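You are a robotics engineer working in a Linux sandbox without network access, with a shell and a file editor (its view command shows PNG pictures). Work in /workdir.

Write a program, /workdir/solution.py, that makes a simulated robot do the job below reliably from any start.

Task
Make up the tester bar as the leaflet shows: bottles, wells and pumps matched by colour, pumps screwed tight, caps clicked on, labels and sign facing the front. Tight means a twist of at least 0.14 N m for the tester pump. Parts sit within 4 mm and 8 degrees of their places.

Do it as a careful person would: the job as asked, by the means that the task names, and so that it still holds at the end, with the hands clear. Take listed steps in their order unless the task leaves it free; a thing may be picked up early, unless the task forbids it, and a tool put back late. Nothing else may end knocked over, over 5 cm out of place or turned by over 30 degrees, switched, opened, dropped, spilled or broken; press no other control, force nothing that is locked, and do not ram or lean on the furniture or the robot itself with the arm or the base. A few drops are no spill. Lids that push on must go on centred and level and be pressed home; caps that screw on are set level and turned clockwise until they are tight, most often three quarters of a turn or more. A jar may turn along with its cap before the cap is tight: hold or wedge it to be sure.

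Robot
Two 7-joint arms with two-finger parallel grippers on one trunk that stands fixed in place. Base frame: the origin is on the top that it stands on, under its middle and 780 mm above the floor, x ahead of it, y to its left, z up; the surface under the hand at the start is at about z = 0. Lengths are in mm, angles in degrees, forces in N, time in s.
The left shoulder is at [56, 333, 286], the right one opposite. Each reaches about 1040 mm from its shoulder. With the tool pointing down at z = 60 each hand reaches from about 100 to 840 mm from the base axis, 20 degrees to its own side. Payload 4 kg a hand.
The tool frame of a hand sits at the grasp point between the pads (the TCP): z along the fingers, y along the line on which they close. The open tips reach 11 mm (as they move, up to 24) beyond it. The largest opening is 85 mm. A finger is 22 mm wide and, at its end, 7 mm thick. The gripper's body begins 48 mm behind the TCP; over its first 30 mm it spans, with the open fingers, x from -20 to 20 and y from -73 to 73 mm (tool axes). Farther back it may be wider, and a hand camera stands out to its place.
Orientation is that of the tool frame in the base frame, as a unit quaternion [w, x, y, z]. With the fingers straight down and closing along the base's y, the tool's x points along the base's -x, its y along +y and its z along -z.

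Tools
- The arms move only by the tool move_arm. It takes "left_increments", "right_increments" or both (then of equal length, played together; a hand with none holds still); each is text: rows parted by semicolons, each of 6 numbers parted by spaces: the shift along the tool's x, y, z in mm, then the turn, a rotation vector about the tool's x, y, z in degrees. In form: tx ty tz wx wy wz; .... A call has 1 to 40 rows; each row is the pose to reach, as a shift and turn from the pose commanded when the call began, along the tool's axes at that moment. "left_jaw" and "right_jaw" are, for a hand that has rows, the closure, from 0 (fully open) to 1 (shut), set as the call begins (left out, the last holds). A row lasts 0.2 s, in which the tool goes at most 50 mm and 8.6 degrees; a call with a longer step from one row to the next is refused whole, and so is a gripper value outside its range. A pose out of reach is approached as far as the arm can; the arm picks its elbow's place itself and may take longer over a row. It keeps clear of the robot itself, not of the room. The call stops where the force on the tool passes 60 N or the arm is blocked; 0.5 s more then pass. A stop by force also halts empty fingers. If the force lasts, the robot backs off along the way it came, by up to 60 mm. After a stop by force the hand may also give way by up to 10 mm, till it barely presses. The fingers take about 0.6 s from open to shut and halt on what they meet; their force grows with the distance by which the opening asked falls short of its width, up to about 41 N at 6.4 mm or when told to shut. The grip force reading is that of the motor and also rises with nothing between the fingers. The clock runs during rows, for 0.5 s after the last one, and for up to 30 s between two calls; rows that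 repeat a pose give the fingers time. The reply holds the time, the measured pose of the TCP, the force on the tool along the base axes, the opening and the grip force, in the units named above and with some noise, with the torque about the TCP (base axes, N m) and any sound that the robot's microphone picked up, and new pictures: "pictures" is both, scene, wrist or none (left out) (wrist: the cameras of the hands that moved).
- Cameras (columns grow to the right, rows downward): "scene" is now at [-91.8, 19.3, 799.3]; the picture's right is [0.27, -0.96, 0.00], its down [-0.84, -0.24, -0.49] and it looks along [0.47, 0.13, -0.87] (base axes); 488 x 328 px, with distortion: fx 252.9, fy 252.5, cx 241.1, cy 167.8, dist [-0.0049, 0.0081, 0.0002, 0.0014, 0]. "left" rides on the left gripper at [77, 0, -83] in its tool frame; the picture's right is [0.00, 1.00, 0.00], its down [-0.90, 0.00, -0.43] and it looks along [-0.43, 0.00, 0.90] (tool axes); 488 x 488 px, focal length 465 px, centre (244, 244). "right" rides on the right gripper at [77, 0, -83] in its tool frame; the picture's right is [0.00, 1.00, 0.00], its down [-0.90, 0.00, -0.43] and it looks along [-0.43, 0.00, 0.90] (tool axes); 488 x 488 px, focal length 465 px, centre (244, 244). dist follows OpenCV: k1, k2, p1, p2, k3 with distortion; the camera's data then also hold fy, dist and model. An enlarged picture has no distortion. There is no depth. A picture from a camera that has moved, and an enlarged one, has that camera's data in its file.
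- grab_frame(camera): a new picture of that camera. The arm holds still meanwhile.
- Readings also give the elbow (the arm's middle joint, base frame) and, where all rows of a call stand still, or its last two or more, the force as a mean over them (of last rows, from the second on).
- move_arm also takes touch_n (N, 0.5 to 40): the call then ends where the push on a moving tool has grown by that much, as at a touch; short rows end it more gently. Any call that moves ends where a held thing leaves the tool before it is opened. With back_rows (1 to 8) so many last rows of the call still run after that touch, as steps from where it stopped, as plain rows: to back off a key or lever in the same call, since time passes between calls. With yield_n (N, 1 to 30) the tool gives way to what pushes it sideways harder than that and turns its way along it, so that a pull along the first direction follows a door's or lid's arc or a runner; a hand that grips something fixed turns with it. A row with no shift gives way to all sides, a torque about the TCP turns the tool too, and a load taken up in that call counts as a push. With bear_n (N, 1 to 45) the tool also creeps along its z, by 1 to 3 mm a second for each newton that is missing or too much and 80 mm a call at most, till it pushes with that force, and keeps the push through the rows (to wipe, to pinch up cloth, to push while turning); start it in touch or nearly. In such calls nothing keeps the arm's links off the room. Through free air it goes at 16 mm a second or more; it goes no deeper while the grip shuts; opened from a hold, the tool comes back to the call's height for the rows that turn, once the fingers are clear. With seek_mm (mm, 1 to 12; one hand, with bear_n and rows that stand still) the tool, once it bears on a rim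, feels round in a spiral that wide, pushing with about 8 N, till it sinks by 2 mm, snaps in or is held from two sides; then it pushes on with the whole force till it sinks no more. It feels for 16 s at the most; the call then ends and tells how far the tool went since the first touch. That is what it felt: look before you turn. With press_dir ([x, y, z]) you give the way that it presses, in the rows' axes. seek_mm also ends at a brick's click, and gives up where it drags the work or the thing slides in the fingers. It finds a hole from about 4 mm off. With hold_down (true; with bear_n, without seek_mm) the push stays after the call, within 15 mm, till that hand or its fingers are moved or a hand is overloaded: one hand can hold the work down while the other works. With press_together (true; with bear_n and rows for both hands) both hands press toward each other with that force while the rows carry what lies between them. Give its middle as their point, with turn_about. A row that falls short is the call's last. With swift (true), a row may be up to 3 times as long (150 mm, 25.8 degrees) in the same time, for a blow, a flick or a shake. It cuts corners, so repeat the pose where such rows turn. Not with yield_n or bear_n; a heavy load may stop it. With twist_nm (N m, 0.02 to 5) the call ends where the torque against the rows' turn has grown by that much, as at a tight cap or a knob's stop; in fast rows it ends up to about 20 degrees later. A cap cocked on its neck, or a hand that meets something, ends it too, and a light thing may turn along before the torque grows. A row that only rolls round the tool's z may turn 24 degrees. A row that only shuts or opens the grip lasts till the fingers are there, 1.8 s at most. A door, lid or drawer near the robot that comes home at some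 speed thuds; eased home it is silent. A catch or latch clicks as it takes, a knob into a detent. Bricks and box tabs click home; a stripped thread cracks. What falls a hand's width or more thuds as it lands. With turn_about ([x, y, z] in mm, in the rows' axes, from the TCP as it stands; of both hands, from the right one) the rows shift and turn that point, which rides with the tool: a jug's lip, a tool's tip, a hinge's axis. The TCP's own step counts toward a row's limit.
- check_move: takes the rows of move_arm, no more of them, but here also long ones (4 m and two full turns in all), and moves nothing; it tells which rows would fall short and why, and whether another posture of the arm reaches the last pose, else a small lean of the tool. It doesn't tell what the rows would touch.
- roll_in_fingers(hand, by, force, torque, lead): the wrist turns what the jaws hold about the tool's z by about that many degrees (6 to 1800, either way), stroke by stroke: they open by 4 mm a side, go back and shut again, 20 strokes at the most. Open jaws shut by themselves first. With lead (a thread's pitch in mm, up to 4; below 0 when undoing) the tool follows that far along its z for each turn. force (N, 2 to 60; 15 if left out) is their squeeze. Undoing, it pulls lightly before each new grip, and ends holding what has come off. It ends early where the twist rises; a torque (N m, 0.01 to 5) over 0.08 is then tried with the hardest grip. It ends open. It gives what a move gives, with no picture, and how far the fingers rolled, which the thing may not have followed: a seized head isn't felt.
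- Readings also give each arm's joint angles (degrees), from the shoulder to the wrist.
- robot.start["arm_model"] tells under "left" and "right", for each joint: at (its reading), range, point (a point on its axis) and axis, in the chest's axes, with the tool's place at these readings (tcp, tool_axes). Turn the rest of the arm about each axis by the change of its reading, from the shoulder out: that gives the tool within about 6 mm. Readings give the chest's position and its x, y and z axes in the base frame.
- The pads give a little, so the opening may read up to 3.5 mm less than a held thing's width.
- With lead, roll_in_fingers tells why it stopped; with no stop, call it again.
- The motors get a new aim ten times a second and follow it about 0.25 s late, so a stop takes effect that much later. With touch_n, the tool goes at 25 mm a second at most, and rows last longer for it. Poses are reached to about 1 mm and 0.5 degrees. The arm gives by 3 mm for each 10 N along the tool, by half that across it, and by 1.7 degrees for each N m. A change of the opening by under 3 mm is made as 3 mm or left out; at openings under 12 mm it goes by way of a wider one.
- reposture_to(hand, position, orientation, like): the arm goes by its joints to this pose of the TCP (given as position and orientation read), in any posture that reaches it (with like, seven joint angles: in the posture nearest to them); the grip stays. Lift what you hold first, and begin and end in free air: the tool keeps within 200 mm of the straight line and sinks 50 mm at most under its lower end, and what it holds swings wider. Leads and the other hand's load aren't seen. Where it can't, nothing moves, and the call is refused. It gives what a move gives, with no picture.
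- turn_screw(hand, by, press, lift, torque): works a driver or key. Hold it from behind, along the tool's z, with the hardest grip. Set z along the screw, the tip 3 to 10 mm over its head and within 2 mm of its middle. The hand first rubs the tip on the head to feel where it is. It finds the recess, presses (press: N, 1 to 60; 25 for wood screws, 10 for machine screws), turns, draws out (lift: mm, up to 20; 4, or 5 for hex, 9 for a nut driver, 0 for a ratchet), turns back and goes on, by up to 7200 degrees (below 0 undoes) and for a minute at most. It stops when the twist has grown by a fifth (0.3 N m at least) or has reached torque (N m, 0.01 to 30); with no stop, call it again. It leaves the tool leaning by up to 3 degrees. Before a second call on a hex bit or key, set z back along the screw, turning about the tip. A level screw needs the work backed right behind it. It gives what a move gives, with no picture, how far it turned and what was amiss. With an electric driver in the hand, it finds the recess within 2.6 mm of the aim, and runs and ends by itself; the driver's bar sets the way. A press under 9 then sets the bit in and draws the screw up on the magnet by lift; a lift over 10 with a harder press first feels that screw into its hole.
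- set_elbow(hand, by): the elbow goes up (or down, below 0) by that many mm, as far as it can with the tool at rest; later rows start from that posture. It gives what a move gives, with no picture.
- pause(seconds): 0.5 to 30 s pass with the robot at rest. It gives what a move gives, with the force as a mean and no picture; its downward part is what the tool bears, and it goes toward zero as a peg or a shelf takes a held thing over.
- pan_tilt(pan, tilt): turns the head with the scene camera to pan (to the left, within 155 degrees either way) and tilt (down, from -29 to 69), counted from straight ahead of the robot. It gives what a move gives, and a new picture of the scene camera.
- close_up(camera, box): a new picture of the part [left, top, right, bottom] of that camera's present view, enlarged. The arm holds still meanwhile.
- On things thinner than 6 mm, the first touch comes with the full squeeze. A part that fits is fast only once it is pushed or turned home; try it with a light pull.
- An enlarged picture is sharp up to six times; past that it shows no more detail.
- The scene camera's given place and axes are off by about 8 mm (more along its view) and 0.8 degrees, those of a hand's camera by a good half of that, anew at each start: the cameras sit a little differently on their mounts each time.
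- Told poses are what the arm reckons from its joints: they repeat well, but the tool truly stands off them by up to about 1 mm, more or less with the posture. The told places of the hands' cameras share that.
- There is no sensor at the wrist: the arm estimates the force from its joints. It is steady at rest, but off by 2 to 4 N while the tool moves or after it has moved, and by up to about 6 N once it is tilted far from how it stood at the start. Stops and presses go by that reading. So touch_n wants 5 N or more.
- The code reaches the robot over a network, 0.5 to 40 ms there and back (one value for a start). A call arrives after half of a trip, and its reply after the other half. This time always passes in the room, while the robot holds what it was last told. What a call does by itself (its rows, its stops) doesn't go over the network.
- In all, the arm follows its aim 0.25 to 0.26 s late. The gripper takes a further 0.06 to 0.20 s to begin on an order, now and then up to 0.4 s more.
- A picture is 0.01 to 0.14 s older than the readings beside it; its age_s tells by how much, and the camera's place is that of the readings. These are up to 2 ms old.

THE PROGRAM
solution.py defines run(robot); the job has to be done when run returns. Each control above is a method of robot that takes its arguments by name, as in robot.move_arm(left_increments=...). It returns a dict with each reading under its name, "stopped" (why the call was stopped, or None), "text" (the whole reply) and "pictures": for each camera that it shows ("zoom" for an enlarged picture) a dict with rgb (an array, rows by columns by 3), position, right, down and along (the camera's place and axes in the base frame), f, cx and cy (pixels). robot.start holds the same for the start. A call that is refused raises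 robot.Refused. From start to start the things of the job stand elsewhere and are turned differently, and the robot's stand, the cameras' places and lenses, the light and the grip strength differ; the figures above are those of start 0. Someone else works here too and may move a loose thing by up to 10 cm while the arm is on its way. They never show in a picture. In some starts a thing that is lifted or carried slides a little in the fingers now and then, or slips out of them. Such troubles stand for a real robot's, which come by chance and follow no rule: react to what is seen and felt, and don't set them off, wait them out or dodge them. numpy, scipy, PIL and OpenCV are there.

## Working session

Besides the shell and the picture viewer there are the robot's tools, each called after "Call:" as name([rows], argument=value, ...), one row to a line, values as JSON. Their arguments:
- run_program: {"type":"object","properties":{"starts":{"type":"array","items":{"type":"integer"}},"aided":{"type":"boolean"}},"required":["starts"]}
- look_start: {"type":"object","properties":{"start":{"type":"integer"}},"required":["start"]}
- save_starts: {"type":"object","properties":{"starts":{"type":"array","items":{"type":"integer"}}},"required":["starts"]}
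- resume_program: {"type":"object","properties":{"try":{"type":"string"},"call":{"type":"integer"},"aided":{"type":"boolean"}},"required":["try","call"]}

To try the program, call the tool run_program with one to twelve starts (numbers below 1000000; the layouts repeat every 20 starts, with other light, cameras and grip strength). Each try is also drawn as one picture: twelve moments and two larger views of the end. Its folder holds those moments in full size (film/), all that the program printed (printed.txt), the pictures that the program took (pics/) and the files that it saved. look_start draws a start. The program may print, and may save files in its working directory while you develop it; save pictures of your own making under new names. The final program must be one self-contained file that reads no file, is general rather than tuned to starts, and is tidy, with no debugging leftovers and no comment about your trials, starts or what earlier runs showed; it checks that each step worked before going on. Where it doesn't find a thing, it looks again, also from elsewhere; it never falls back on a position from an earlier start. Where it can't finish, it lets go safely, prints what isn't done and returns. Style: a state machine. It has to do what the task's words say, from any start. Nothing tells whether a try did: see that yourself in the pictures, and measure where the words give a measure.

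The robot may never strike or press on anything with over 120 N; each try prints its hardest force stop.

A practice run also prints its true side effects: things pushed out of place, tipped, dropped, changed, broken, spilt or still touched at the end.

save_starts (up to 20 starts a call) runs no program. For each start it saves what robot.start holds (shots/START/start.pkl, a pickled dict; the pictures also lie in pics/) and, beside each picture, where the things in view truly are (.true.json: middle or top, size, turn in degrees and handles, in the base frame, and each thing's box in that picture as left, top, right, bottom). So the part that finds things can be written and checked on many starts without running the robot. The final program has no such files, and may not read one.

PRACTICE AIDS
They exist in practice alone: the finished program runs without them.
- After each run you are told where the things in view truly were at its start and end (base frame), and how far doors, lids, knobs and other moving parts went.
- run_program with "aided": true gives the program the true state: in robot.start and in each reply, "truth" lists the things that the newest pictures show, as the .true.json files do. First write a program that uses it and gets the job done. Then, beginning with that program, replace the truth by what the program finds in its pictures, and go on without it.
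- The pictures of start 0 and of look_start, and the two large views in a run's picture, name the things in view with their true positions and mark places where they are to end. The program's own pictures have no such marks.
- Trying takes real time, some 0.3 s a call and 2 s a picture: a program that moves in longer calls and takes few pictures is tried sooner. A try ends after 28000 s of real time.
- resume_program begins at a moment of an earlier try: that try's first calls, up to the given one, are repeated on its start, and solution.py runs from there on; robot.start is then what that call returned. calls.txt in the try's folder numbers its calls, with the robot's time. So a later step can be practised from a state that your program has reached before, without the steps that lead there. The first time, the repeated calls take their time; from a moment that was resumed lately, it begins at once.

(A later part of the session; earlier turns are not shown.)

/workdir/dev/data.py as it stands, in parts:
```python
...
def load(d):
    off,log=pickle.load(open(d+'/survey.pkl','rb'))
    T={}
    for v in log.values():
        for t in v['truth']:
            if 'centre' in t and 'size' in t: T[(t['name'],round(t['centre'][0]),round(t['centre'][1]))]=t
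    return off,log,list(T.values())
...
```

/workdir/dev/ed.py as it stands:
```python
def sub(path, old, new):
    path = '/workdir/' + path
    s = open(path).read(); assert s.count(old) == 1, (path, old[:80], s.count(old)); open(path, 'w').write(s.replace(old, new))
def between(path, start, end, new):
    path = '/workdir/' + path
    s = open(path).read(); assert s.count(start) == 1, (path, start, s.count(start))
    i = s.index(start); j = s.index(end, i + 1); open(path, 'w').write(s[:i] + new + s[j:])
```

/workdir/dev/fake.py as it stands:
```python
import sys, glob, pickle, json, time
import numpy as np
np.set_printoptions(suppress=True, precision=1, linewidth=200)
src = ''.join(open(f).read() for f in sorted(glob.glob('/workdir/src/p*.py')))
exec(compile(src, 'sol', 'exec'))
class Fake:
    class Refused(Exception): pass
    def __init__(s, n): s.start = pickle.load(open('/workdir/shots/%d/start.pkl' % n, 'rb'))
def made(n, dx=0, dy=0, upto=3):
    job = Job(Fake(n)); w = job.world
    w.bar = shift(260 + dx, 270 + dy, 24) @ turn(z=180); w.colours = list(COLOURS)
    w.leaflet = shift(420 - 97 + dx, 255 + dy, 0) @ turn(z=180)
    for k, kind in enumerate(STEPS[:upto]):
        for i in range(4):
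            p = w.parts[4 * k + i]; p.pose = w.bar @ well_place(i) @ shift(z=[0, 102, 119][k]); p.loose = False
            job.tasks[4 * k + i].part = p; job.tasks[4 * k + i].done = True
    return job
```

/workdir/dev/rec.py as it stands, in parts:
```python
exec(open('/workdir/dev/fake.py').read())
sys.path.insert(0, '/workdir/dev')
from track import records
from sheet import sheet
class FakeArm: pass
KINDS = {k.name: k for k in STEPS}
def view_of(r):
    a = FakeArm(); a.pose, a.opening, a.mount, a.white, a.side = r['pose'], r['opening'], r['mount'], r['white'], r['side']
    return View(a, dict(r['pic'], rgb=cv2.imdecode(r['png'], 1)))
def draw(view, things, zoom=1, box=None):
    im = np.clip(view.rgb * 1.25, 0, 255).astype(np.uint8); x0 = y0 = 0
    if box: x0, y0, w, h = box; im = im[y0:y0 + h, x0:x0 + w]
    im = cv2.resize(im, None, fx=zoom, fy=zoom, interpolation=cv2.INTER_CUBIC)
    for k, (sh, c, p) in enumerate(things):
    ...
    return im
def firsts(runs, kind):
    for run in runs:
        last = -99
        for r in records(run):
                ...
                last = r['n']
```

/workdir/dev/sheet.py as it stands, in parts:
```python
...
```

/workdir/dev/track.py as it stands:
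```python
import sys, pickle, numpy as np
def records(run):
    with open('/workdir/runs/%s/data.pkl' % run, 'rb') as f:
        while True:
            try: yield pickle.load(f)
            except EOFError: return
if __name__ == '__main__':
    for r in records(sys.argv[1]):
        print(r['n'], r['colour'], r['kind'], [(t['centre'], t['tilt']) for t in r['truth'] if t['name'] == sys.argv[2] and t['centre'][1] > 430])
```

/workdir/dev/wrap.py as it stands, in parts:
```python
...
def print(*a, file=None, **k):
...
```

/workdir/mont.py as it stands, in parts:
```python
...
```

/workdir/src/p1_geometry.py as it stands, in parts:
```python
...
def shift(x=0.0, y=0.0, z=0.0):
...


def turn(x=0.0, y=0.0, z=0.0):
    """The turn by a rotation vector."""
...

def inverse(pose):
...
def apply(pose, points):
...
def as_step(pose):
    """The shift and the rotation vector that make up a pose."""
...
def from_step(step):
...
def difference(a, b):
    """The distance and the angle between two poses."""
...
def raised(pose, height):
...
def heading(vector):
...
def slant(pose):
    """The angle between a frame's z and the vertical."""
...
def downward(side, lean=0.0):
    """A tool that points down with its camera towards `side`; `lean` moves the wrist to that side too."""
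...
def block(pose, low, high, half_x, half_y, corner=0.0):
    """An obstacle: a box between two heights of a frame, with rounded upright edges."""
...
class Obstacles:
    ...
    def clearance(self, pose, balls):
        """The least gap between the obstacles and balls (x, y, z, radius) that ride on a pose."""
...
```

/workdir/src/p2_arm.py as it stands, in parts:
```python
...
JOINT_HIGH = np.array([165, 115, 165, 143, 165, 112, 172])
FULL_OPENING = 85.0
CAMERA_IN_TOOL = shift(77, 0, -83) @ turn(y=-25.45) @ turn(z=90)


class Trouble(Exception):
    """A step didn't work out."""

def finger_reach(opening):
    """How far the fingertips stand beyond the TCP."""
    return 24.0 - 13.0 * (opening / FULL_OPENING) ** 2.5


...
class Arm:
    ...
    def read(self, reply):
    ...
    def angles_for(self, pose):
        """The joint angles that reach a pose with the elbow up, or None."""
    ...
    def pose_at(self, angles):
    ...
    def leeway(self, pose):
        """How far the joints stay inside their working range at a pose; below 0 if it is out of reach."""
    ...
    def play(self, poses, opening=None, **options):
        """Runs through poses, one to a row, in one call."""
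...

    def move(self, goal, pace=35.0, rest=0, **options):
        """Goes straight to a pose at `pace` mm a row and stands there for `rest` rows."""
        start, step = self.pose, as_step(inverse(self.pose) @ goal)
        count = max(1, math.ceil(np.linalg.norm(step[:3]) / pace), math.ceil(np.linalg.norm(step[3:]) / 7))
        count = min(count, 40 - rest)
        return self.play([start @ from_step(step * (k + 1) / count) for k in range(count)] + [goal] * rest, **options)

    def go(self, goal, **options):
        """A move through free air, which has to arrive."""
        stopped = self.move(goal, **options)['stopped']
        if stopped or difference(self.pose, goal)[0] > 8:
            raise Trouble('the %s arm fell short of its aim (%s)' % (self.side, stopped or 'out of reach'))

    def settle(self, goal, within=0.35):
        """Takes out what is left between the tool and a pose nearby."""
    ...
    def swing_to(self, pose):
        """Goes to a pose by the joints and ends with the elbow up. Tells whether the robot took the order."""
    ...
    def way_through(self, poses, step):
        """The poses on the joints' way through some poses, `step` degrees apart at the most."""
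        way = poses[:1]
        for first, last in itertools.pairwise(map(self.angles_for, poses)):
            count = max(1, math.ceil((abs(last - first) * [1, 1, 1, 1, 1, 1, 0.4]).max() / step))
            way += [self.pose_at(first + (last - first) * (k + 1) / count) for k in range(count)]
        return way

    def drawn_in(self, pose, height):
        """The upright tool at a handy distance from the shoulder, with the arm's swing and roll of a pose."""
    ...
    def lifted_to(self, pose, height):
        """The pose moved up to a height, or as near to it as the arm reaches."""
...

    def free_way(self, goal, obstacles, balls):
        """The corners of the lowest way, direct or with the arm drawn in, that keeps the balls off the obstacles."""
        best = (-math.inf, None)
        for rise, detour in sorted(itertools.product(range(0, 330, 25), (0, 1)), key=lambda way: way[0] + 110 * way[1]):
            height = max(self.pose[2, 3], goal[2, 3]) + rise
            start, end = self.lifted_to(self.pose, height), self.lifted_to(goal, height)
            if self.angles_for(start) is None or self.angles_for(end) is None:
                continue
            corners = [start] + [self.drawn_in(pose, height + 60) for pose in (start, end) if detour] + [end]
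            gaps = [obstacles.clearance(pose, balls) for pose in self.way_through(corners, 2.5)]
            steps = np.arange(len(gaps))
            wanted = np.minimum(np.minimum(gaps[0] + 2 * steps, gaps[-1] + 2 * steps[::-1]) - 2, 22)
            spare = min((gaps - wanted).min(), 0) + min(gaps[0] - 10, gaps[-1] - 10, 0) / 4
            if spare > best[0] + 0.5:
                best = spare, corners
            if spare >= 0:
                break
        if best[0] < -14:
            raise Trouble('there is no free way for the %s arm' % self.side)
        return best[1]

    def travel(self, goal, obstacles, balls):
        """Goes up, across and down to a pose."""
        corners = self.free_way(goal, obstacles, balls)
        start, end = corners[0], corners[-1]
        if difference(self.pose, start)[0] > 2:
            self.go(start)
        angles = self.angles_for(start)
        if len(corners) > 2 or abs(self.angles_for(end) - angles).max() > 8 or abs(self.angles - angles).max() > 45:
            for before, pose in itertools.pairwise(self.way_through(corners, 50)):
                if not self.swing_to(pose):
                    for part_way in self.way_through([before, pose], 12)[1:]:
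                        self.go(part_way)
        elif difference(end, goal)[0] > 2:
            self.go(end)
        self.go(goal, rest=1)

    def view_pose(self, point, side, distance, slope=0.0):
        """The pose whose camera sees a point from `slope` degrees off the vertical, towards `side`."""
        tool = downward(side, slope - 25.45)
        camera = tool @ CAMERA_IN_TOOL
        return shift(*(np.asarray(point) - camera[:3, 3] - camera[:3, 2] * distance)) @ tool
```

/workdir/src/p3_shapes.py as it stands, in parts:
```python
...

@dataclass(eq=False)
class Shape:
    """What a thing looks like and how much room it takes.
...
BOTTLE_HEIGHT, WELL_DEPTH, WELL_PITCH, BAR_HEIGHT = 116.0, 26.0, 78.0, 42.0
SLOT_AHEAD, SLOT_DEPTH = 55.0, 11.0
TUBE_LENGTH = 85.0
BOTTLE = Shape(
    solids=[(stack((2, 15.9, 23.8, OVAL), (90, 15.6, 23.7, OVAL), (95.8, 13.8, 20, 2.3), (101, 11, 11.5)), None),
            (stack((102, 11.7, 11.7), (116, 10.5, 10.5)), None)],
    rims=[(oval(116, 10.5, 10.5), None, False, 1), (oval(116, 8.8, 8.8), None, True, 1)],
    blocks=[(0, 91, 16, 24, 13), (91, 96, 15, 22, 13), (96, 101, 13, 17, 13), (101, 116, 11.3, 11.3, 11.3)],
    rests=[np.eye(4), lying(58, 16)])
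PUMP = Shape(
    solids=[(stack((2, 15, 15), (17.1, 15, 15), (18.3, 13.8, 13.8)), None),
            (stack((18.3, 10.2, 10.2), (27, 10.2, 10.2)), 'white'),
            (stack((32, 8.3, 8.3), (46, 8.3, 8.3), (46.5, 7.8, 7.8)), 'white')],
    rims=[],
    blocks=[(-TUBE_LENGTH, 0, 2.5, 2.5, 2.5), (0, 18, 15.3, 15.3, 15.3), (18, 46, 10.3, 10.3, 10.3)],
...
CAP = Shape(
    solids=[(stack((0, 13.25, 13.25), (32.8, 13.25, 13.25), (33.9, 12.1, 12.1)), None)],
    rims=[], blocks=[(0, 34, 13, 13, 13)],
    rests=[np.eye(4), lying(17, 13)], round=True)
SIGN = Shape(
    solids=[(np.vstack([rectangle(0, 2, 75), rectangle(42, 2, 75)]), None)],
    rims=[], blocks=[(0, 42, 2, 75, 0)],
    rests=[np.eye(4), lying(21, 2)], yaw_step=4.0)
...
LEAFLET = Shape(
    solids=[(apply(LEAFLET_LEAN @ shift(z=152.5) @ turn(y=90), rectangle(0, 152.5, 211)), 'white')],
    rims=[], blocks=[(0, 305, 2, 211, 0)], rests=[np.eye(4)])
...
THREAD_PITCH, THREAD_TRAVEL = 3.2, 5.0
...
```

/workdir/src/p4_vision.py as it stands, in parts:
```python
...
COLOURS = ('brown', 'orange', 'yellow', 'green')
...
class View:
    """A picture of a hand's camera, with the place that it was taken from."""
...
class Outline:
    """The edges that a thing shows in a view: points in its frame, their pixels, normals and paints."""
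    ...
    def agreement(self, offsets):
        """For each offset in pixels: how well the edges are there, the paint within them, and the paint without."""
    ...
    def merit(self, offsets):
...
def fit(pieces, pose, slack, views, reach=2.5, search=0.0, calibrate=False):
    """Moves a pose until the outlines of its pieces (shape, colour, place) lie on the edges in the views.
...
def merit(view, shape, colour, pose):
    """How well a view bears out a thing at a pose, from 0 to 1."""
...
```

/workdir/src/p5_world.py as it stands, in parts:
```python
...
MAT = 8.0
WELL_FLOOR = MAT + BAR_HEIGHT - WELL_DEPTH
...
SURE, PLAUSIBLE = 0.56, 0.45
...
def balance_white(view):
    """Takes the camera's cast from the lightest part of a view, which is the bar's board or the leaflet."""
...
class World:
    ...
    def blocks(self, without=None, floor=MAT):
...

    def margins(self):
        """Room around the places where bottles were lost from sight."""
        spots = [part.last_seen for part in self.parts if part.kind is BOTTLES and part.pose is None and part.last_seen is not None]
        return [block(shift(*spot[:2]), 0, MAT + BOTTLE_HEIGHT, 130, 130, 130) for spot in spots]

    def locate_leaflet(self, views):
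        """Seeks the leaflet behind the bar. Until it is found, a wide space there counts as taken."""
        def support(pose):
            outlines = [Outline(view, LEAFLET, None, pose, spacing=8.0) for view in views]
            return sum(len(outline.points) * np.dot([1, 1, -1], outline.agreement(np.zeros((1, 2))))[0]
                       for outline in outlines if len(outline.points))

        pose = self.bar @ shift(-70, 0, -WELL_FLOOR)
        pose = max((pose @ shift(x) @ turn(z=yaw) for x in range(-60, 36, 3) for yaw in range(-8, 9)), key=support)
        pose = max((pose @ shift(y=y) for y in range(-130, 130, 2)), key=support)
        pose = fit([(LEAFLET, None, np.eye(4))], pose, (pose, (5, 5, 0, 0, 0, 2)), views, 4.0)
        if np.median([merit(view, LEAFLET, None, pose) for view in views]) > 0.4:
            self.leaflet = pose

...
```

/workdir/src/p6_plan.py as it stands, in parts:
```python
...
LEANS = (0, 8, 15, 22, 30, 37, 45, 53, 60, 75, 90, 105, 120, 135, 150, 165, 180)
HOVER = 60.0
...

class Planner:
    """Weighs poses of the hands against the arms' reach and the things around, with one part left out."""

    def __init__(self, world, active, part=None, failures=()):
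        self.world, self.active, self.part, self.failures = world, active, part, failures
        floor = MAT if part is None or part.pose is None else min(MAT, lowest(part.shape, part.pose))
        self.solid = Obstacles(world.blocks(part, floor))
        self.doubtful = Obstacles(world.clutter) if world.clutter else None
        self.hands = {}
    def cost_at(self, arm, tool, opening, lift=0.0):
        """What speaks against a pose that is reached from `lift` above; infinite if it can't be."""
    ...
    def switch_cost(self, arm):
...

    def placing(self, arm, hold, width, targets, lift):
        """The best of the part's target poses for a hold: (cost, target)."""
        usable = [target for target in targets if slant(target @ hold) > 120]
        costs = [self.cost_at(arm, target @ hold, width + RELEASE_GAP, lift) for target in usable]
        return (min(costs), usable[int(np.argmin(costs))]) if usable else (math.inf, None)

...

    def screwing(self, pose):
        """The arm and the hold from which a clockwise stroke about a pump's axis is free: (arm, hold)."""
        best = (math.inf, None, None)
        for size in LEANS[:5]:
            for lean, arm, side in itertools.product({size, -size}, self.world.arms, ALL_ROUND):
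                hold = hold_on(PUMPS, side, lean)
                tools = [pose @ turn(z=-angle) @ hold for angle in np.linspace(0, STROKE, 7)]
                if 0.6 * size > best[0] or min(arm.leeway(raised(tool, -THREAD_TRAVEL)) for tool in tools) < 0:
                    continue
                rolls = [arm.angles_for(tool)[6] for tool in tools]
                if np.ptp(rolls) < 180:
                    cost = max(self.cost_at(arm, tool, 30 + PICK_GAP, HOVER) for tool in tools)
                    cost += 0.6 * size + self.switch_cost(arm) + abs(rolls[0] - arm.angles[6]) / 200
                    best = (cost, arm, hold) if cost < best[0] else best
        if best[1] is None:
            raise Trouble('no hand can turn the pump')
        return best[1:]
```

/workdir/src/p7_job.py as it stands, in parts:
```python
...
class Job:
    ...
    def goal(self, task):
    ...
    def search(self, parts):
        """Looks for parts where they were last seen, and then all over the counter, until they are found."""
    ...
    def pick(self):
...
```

```bash
cd /workdir && cat > dev/pics.py <<'E'
exec(open('/workdir/dev/rec.py').read())
import re, os
def run_views(run):
    """all hand pictures of a run: {number: View}, the job with mounts, bar and colours set"""
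    log = open('/workdir/runs/%s/log.txt' % run).read()
    job = Job(Fake(0)); arms = {a.side: a for a in job.arms}
    for side, a in arms.items():
        m = re.search(side + r' mount \[(.*?)\] bar \[(.*?)\] (\S+)', log)
        a.mount = np.array(m.group(1).split(), float); job.bars[a] = job.world.bar = shift(*np.array(m.group(2).split(), float)) @ turn(z=float(m.group(3)))
    job.world.colours = list(COLOURS)
    files = sorted(glob.glob('/workdir/runs/%s/pics/*_left.json' % run) + glob.glob('/workdir/runs/%s/pics/*_right.json' % run), key=lambda f: int(os.path.basename(f).split('_')[0]))
    def view(f, opening=85):
        d = json.load(open(f)); a = arms[f.split('_')[-1][:-5]]
        cam = shift(*d['position']); cam[:3, :3] = Rotation.from_matrix(np.array([d['right'], d['down'], d['along']]).T).as_matrix()
        a.pose, a.opening = cam @ inverse(CAMERA_IN_TOOL), opening
        return View(a, dict(d, rgb=cv2.imread(f[:-4] + 'png')[:, :, ::-1]))
    files = {int(os.path.basename(f).split('_')[0]): f for f in files if not os.path.basename(f).startswith('000')}
    for side in arms: balance_white(view([f for f in files.values() if side in f.split('_')[-1]][0]))
    return job, files, view
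E
cat > dev/l1.py <<'E'
exec(open('/workdir/dev/pics.py').read())
ims = []
for run in sorted(os.path.basename(d) for d in glob.glob('/workdir/runs/01[48]_*')):
    job, files, view = run_views(run); F = list(files.values()); w = job.world
    views = [view(F[k]) for k in (0, 7, 5, 6, 12, 13)]
    def support(pose):
        outlines = [Outline(v, LEAFLET, None, pose, spacing=8.0) for v in views]
        return sum(len(o.points) * np.dot([1, 1, -1], o.agreement(np.zeros((1, 2))))[0] for o in outlines if len(o.points))
    pose = w.bar @ shift(-70, 0, -WELL_FLOOR)
    pose = max((pose @ shift(x) @ turn(z=yaw) for x in range(-60, 36, 3) for yaw in range(-8, 9)), key=support)
    pose = max((pose @ shift(y=y) for y in range(-130, 130, 2)), key=support)
    pose = fit([(LEAFLET, None, np.eye(4))], pose, (pose, (5, 5, 0, 0, 0, 2)), views, 4.0)
    print(run, apply(pose, [-97, 0, 0]), '%.1f' % heading(pose[:2, 0]), [(round(merit(v, LEAFLET, None, pose), 2), len(Outline(v, LEAFLET, None, pose, 8).points)) for v in views])
    if run in ('018_start4', '018_start14'): ims.append(np.hstack([cv2.resize(draw(v, [(LEAFLET, None, pose)]), None, fx=.5, fy=.5, interpolation=cv2.INTER_AREA) for v in views]))
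cv2.imwrite('/tmp/a.png', np.vstack(ims)[:, :, ::-1])
E
python3 dev/l1.py
```

```text
014_start1 [421.  250.1  -0.4] -177.8 [(0.57, 52), (0.76, 40), (0.0, 1), (0.71, 16), (0.49, 31), (0.0, 9)]
014_start11 [422.7 257.9  -0.5] -178.1 [(0.86, 51), (0.64, 39), (0.0, 0), (0.56, 12), (0.87, 29), (0.0, 6)]
014_start3 [412.5 240.8   0. ] 177.8 [(0.59, 51), (0.89, 40), (0.0, 0), (0.47, 14), (0.7, 27), (0.0, 6)]
014_start8 [375.1 251.5   0.4] -177.8 [(0.83, 69), (0.83, 46), (0.0, 5), (0.73, 13), (0.66, 32), (0.0, 9)]
018_start14 [363.4 219.2  -0.9] -180.0 [(0.75, 73), (0.51, 56), (0.0, 10), (0.44, 19), (0.89, 29), (0.0, 7)]
018_start2 [430.1 211.9  -0.6] 179.4 [(0.84, 47), (0.66, 48), (0.0, 1), (0.79, 22), (0.63, 24), (0.0, 2)]
018_start4 [413.2 255.2  -0.4] 177.7 [(0.62, 52), (0.37, 43), (0.0, 0), (0.21, 12), (0.88, 30), (0.0, 9)]
018_start5 [419.  249.6   0.2] -179.8 [(0.78, 52), (0.89, 41), (0.0, 0), (0.5, 15), (0.74, 27), (0.0, 7)]
018_start6 [423.8 235.    0.1] -178.6 [(0.86, 50), (0.82, 39), (0.0, 0), (0.69, 17), (0.78, 25), (0.0, 5)]
018_start8 [374.8 251.5   0.6] -177.8 [(0.8, 69), (0.79, 53), (0.0, 5), (0.85, 13), (0.67, 32), (0.0, 9)]
```

View /tmp/a.png

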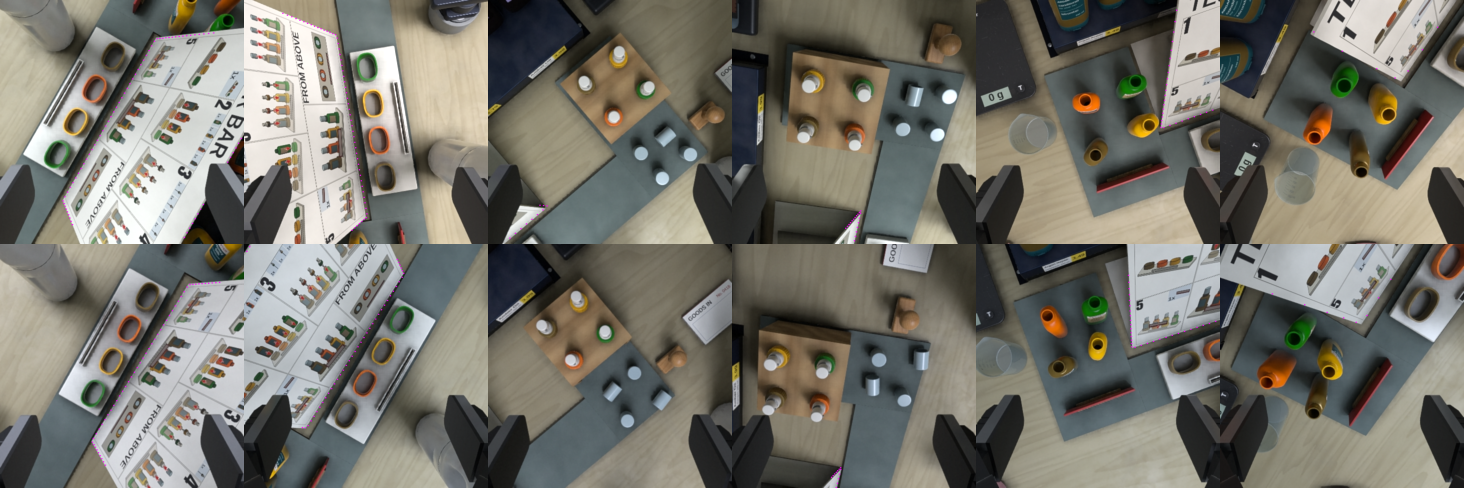

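```bash
cd /workdir && python3 mont.py /tmp/a.png 4 0.7 runs/018_start6/d1125_check.jpg runs/018_start8/d0255_check.jpg runs/018_start14/d0158_target.jpg runs/018_start6/d0769_target.jpg; for s in 2 4 5 6 8 14; do grep -hE "^ +#[0-9]+ check" runs/018_start$s/log.txt | awk '{printf "%s/%s/%s ", $4,$6,$8}'; echo; done
```

```text
0.75/0.4/1.5 0.78/0.7/2.0 0.80/0.9/0.3 0.64/0.7/2.0 0.82/1.3/40.0 0.82/1.8/160.0 0.79/0.1/60.0 0.80/1.0/140.0 0.86/0.7/80.0 0.72/0.9/80.0 0.90/1.0/80.0 0.67/0.7/40.0 0.48/0.4/0.1 
0.67/0.6/1.8 0.81/0.4/40.0 0.74/1.5/160.0 0.56/1.3/0.1 
0.76/0.6/1.3 0.76/0.6/2.0 0.84/0.8/0.8 0.66/0.6/2.2 0.82/1.3/60.0 0.80/0.4/0.0 0.75/1.2/40.0 0.79/0.5/120.0 0.67/0.9/40.0 0.70/1.0/20.0 0.75/2.2/140.0 0.64/2.4/120.0 0.36/0.6/0.2 
0.78/0.7/2.6 0.77/0.4/3.1 0.68/0.1/0.5 0.74/0.9/3.3 0.79/0.9/60.0 0.83/0.4/140.0 0.79/0.6/0.0 0.84/0.7/140.0 0.84/0.2/140.0 0.74/0.8/60.0 0.75/2.1/40.0 0.80/0.4/60.0 0.32/0.6/0.2 
0.62/1.0/1.4 0.75/0.3/1.2 0.76/0.4/2.6 0.62/1.0/7.3 0.77/0.3/0.7 0.76/1.3/80.0 0.85/1.0/40.0 0.78/0.8/60.0 0.77/2.5/140.0 0.69/1.2/140.0 0.83/1.4/60.0 0.85/0.3/120.0 0.78/0.4/0.3 
0.63/1.8/1.2 0.68/1.1/0.7 0.74/0.7/1.1 0.87/1.1/140.0 0.83/3.4/160.0 0.80/1.3/160.0 0.68/3.4/100.0 0.86/1.2/120.0 
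```

View /tmp/a.png

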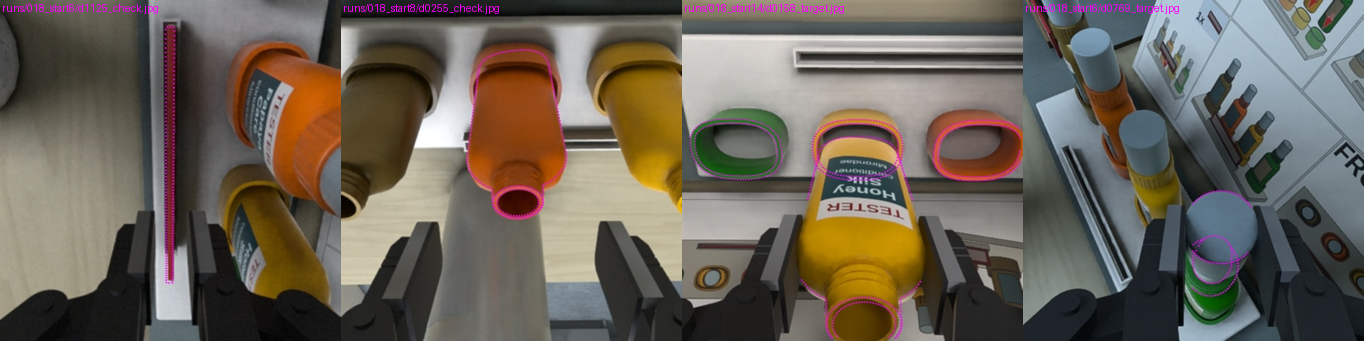

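```bash
cd /workdir && python3 - <<'E'
exec(open('dev/ed.py').read())
A, S, W, P, J = ('src/%s.py' % n for n in ('p2_arm', 'p3_shapes', 'p5_world', 'p6_plan', 'p7_job'))
sub(W, "if np.median([merit(view, LEAFLET, None, pose) for view in views]) > 0.4:", "if np.mean(sorted(merit(view, LEAFLET, None, pose) for view in views)[-3:]) > PLAUSIBLE:")
between(W, "    def margins(self):", "    def locate_leaflet", '''    def margins(self):
        """Room for what isn't known: beyond the kit's ends, and around the places where bottles were lost from sight."""
        spots = [part.last_seen for part in self.parts if part.kind is BOTTLES and part.pose is None and part.last_seen is not None]
        ends = [] if self.bar is None else [self.bar @ shift(0, along, -WELL_FLOOR) for along in (-720, 870)]
        return ([block(shift(*spot[:2]), 0, MAT + BOTTLE_HEIGHT, 130, 130, 130) for spot in spots]
                + [block(end, 0, 100, 600, 300) for end in ends])

    def lanes(self, start, goal):
        """Corners for a load's way between two points that keep it from passing over the leaflet."""
        first, last = (apply(inverse(self.bar), point)[1] for point in (start, goal))
        stops = sorted((along for along in (-230, 230) if min(first, last) < along < max(first, last)), reverse=bool(first > last))
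        direct = [(-20, along) for along in stops]
        beside = [(SLOT_AHEAD, np.clip(along, -190, 190)) for along in (first, last)]
        lanes = [direct, []] if first < -230 else [beside, direct, []]
        return [[apply(self.bar, [*corner, 0])[:2] for corner in lane] for lane in lanes if stops or not lane]

''')
between(S, "@dataclass(eq=False)\nclass Kind:", "STEPS = ", '''@dataclass(frozen=True)
class Grip:
    side: float           # that the camera is on, counted from the part's front
    height: float         # where on its axis the pads take the part
    width: float          # between the pads
    penalty: float = 0.0
    along: float = 0.0    # how far from the middle, along y
    exact: bool = True    # the pads set the part straight, so that it can be put into its place


@dataclass(eq=False)
class Kind:
    """How a sort of part is found, held and put in its place."""
    name: str
    shape: Shape
    patch: tuple          # bounds for the area of its patch of paint in a picture
    grips: list
    shut_to: float        # the opening asked to hold it
    most_lean: float      # of the tool against its axis when it is put in
    seat: float           # the height of its foot over the well's floor once it is put in
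    entry: float          # how far over that it meets the place's rim
    leftover: float       # the most that may be missing to the seat
    play: float           # how far it may be off to the side and still go in
    face: np.ndarray = None   # points of the print on its front


ALL_ROUND = range(0, 360, 20)
BOTTLES = Kind(
    'bottle', BOTTLE, patch=(500, 7500),
    grips=[Grip(side, height, width, penalty + more, exact=width == 32) for height, penalty in ((65, 0), (81, 8))
           for side, width, more in ((90, 32, 0), (270, 32, 0), (0, 48, 12), (180, 48, 12))],
    shut_to=0, most_lean=53, seat=0, entry=WELL_DEPTH, leftover=14, play=2.4,
    face=np.mgrid[15.5:16, -10:10:9j, 56:78:12j].reshape(3, -1).T)
PUMPS = Kind(
    'pump', PUMP, patch=(100, 1100), grips=[Grip(side, 11, 30) for side in ALL_ROUND],
    shut_to=0, most_lean=53, seat=107, entry=9 + TUBE_LENGTH, leftover=4.5, play=1.2)
CAPS = Kind(
    'cap', CAP, patch=(250, 2500), grips=[Grip(side, 19, 26.5) for side in ALL_ROUND],
    shut_to=22, most_lean=53, seat=119, entry=29, leftover=5.5, play=1.2)
SIGNS = Kind(
    'sign', SIGN, patch=(250, 9000),
    grips=[Grip(side, height, 4, height / 4 - 7, along) for side in (90, 270) for height in (28, 37, 41) for along in (0, -8)],
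    shut_to=0, most_lean=22, seat=0, entry=SLOT_DEPTH, leftover=7, play=2.0,
    face=np.mgrid[2:3, -45:45:31j, 14:34:9j].reshape(3, -1).T)
''')
sub(A, """    def move(self, goal, pace=35.0, rest=0, **options):
        \"\"\"Goes straight to a pose at `pace` mm a row and stands there for `rest` rows.\"\"\"
        start, step = self.pose, as_step(inverse(self.pose) @ goal)
        count = max(1, math.ceil(np.linalg.norm(step[:3]) / pace), math.ceil(np.linalg.norm(step[3:]) / 7))
        count = min(count, 40 - rest)
        return self.play([start @ from_step(step * (k + 1) / count) for k in range(count)] + [goal] * rest, **options)

    def go(self, goal, **options):
        \"\"\"A move through free air, which has to arrive.\"\"\"
        stopped = self.move(goal, **options)['stopped']
        if stopped or difference(self.pose, goal)[0] > 8:
            raise Trouble('the %s arm fell short of its aim (%s)' % (self.side, stopped or 'out of reach'))
""", """    def move(self, goal, pace=35.0, rest=0, **options):
        \"\"\"Goes straight to a pose at `pace` mm a row and stands there for `rest` rows.\"\"\"
        pace = max(pace, difference(self.pose, goal)[0] / (MOST_ROWS - rest - 1))
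        return self.play(rows_between(self.pose, goal, pace) + [goal] * rest, **options)

    def go(self, *poses, pace=35.0):
        \"\"\"A move through free air by way of some poses, which has to arrive.\"\"\"
        rows = [row for ends in itertools.pairwise((self.pose, *poses)) for row in rows_between(*ends, pace)]
        for first in range(0, len(rows), MOST_ROWS):
            call = rows[first:first + MOST_ROWS]
            stopped = self.play(call)['stopped']
            if stopped or difference(self.pose, call[-1])[0] > 8:
                raise Trouble('the %s arm fell short of its aim (%s)' % (self.side, stopped or 'out of reach'))
""")
sub(A, "FULL_OPENING = 85.0\n", "FULL_OPENING = 85.0\nMOST_ROWS = 40\nWIDE_BERTH = 22.0\n")
sub(A, "def finger_reach(opening):", '''def rows_between(start, goal, pace):
    step = as_step(inverse(start) @ goal)
    count = max(1, math.ceil(np.linalg.norm(step[:3]) / pace), math.ceil(np.linalg.norm(step[3:]) / 7))
    return [start @ from_step(step * (k + 1) / count) for k in range(count)]


def berths(count, gaps):
    """The room wanted at each step of a way, whose two ends have the given gaps."""
    steps = np.arange(count)
    first, last = np.clip(gaps, 0, 8) - 1
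    return np.minimum(np.minimum(first + 5 * steps, last + 5 * steps[::-1]), WIDE_BERTH)


def finger_reach(opening):''')
between(A, "    def free_way(self", "    def view_pose", '''    def free_way(self, goal, obstacles, balls):
        """The corners of the lowest way that keeps the balls off the obstacles.

        It is direct, or steps ahead where it is near the robot, or has the arm drawn in, or both.
        """
        end_gaps = [obstacles.clearance(pose, balls) for pose in (self.pose, goal)]
        best = (-math.inf, None)
        for rise, ahead, draw in sorted(itertools.product(range(0, 330, 25), (0, 90), (0, 110)), key=sum):
            height = max(self.pose[2, 3], goal[2, 3]) + rise
            ends = [self.lifted_to(pose, height) for pose in (self.pose, goal)]
            steps = [shift(ahead * (pose[0, 3] < 260)) @ pose for pose in ends]
            if any(self.angles_for(pose) is None for pose in ends + steps):
                continue
            corners = [ends[0], steps[0]] + [self.drawn_in(pose, height + 60) for pose in steps if draw] + [steps[1], ends[1]]
            gaps = [obstacles.clearance(pose, balls) for pose in self.way_through(corners, 2.5)]
            spare = (gaps - berths(len(gaps), end_gaps)).min()
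            if spare > best[0] + 0.5:
                best = spare, corners
            if spare >= 0:
                break
        if best[0] < -14:
            raise Trouble('there is no free way for the %s arm' % self.side)
        return best[1]

    def travel(self, goal, obstacles, balls):
        """Goes up, across by the joints, and down to a pose."""
        corners = self.free_way(goal, obstacles, balls)
        if difference(self.pose, corners[0])[0] > 2:
            self.go(corners[0])
        for before, pose in itertools.pairwise(self.way_through(corners, 50)):
            angles = self.angles_for(pose)
            near = abs(angles - self.angles_for(before)).max() < 8 and abs(angles - self.angles).max() < 45
            if near or not self.swing_to(pose):
                self.go(*self.way_through([before, pose], 12)[1:])
        self.go(goal, goal)

    def low_way(self, goal, corners, obstacles, balls):
        """Poses along a line by some corners on the counter, each as low as it safely can be, or None."""
        line = np.vstack([self.pose[:2, 3], *corners, goal[:2, 3]])
        lengths = np.r_[0, np.cumsum(np.linalg.norm(np.diff(line, axis=0), axis=1))]
        first, last = self.angles_for(self.pose), self.angles_for(goal)
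        shares = np.linspace(0, 1, 2 + int(max(lengths[-1] / 20, abs(last - first).max() / 6)))
        end_gaps = [obstacles.clearance(pose, balls) for pose in (self.pose, goal)]
        way, heights = [], []
        for share, berth in zip(shares, berths(len(shares), end_gaps)):
            pose = self.pose_at(first + (last - first) * share)
            pose[:3, 3] = *(np.interp(share * lengths[-1], lengths, column) for column in line.T), 0
            free = (height for height in range(40, 420, 10) if self.leeway(raised(pose, height)) > -1
                    and obstacles.clearance(raised(pose, height), balls) >= berth)
            way.append(pose)
            heights.append(next(free, None))
            if heights[-1] is None:
                return None
        heights[0], heights[-1] = max(heights[0], self.pose[2, 3]), max(heights[-1], goal[2, 3])
        way = [raised(pose, max(heights[max(index - 2, 0):index + 3])) for index, pose in enumerate(way)]
        return way if min(map(self.leeway, way)) > -2 and min(obstacles.clearance(pose, balls) for pose in way) > -1 else None

''')
sub(A, """            count = max(1, math.ceil((abs(last - first) * [1, 1, 1, 1, 1, 1, 0.4]).max() / step))""",
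       """            count = math.ceil((abs(last - first) * [1, 1, 1, 1, 1, 1, 0.4]).max() / step)""")
sub(A, "self.go(*self.way_through([before, pose], 12)[1:])", "self.go(*self.way_through([before, pose], 12)[1:])")

between(P, "HOVER = ", "class Planner", '''HOVER = 75.0
PICK_GAP, RELEASE_GAP = 16.0, 9.0
STROKES = (120.0, 60.0)


@dataclass
class Plan:
    cost: float
    arm: Arm
    grip: Grip
    hold: np.ndarray            # the tool in the part's frame
    target: np.ndarray = None   # where the part goes
    final: bool = True          # False if it is only set down on the way


def hold_on(shape, grip, lean):
    """The tool's pose in a part's frame. Leaning, it takes a small part with less of the pads, to keep their corners up."""
    back = 14 if lean == 0 or not shape.round else 16 if abs(lean) < 10 else 19
    return shift(0, grip.along, grip.height) @ downward(grip.side, lean) @ shift(z=-back)


''')
between(P, "    def placing(self", "ZZZ" if False else "    def screwing", '''    def placing(self, plan, targets, lift):
        """The best of the part's (penalty, target) for a plan's hold: (cost, target)."""
        best = (math.inf, None)
        for penalty, target in targets:
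            tool = target @ plan.hold
            cost = penalty + 0.2 * (180 - slant(tool))
            if slant(tool) > 120 and cost < best[0]:
                cost += self.cost_at(plan.arm, tool, plan.grip.width + RELEASE_GAP, lift)
                best = (cost, target) if cost < best[0] else best
        return best

    def transfer(self, pose, targets, final):
        """The best way for one hand to take the part from a pose to one of some (penalty, target), or None."""
        kind, best = self.part.kind, None
        lift = max(HOVER, kind.entry + 35) if final else HOVER
        pick_lift = TUBE_LENGTH + 30 if kind is PUMPS and slant(pose) < 45 else HOVER
        groups = [kind.grips] if kind.shape.round else [[grip] for grip in kind.grips if grip.exact or not final]
        for size in LEANS:
            if final and (size > kind.most_lean or best and 0.4 * size > best.cost):
                break
            for lean, arm, grips in itertools.product({size, -size}, self.world.arms, groups):
                picks = []
                for grip in grips:
                    hold = hold_on(kind.shape, grip, lean)
                    tool = pose @ hold
                    if slant(tool) > 120 and abs(tool[2, 1]) < 0.45:
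                        cost = grip.penalty + 0.2 * (180 - slant(tool)) + 40 * abs(tool[2, 1]) + self.switch_cost(arm)
                        picks.append(Plan(cost + self.cost_at(arm, tool, grip.width + PICK_GAP, pick_lift), arm, grip, hold, final=final))
                plan = min(picks, key=lambda pick: pick.cost, default=None)
                if plan is not None and plan.cost < (best.cost if best else math.inf):
                    cost, plan.target = self.placing(plan, targets, lift)
                    plan.cost += cost
                    best = plan if plan.cost < (best.cost if best else math.inf) else best
        return best

    def resting_places(self):
        """Poses for setting the part down on the free mat beyond the bar's inner end."""
        shape, bar = self.part.shape, self.world.bar
        spots = [apply(bar, [ahead, along, MAT - WELL_FLOOR]) for along in (280, 260, 300, 240, 320) for ahead in (15, 0, 35)]
        probe = np.array([[0, 0, 30.0, 0]])
        things = Obstacles(self.world.blocks(self.part, -100) + self.world.clutter)
        spot = max(spots, key=lambda place: min(things.clearance(shift(*place), probe), 95))
        rests = shape.rests[1:] if self.part.kind is PUMPS else shape.rests[:1] if self.part.kind is SIGNS else shape.rests
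        poses = [shift(*spot) @ turn(z=heading(bar[:2, 0]) + yaw) @ rest for rest in rests
                 for yaw in ([0] if shape.round and slant(rest) == 0 else (0, 180, 90, 270, 45, 225))]
        return [pose for pose in poses if things.clearance(pose, shape.balls) > 8]

    def spun(self, pose):
        """The poses that are as good as a given one."""
        return [pose @ turn(z=yaw) for yaw in ALL_ROUND] if self.part.shape.round else [pose]

    def route(self, goal, stops):
        """The first transfer that brings the part to its goal with so many stops on the mat, or None."""
        targets, final, places = [(0.0, pose) for pose in self.spun(goal)], True, self.resting_places() if stops else []
        for _ in range(stops):
            onward = [(self.transfer(place, targets, final), place) for place in places]
            targets = [(plan.cost + 10, pose) for plan, place in onward if plan for pose in self.spun(place)]
            final, places = False, [place for plan, place in onward if plan is None]
        return self.transfer(self.part.pose, targets, final) if targets else None

''')
s = open('/workdir/' + P).read(); i = s.index("    def screwing")
open('/workdir/' + P, 'w').write(s[:i] + '''    def screwing(self, pose):
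        """A plan for a clockwise stroke about a pump's axis, and the stroke's length."""
        best = (Plan(math.inf, None, None, None), 0)
        for size, stroke in itertools.product(LEANS[:6], STROKES):
            for lean, arm, grip in itertools.product({size, -size}, self.world.arms, PUMPS.grips):
                cost = 0.6 * size + (STROKES[0] - stroke) / 6 + self.switch_cost(arm)
                if cost > best[0].cost:
                    continue
                hold = hold_on(PUMP, grip, lean)
                tools = [pose @ turn(z=-angle) @ hold for angle in np.arange(0, stroke + 1, 20)]
                if min(arm.leeway(raised(tool, -THREAD_TRAVEL)) for tool in tools) >= 0:
                    rolls = [arm.angles_for(tool)[6] for tool in tools]
                    cost += max(self.cost_at(arm, tool, grip.width + PICK_GAP, HOVER) for tool in tools)
                    cost += abs(rolls[0] - arm.angles[6]) / 200
                    if np.ptp(rolls) < 180 and cost < best[0].cost:
                        best = Plan(cost, arm, grip, hold), stroke
        if best[0].arm is None:
            raise Trouble('no hand can turn the pump')
        return best
''')
E
```

```text
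(no output)
```

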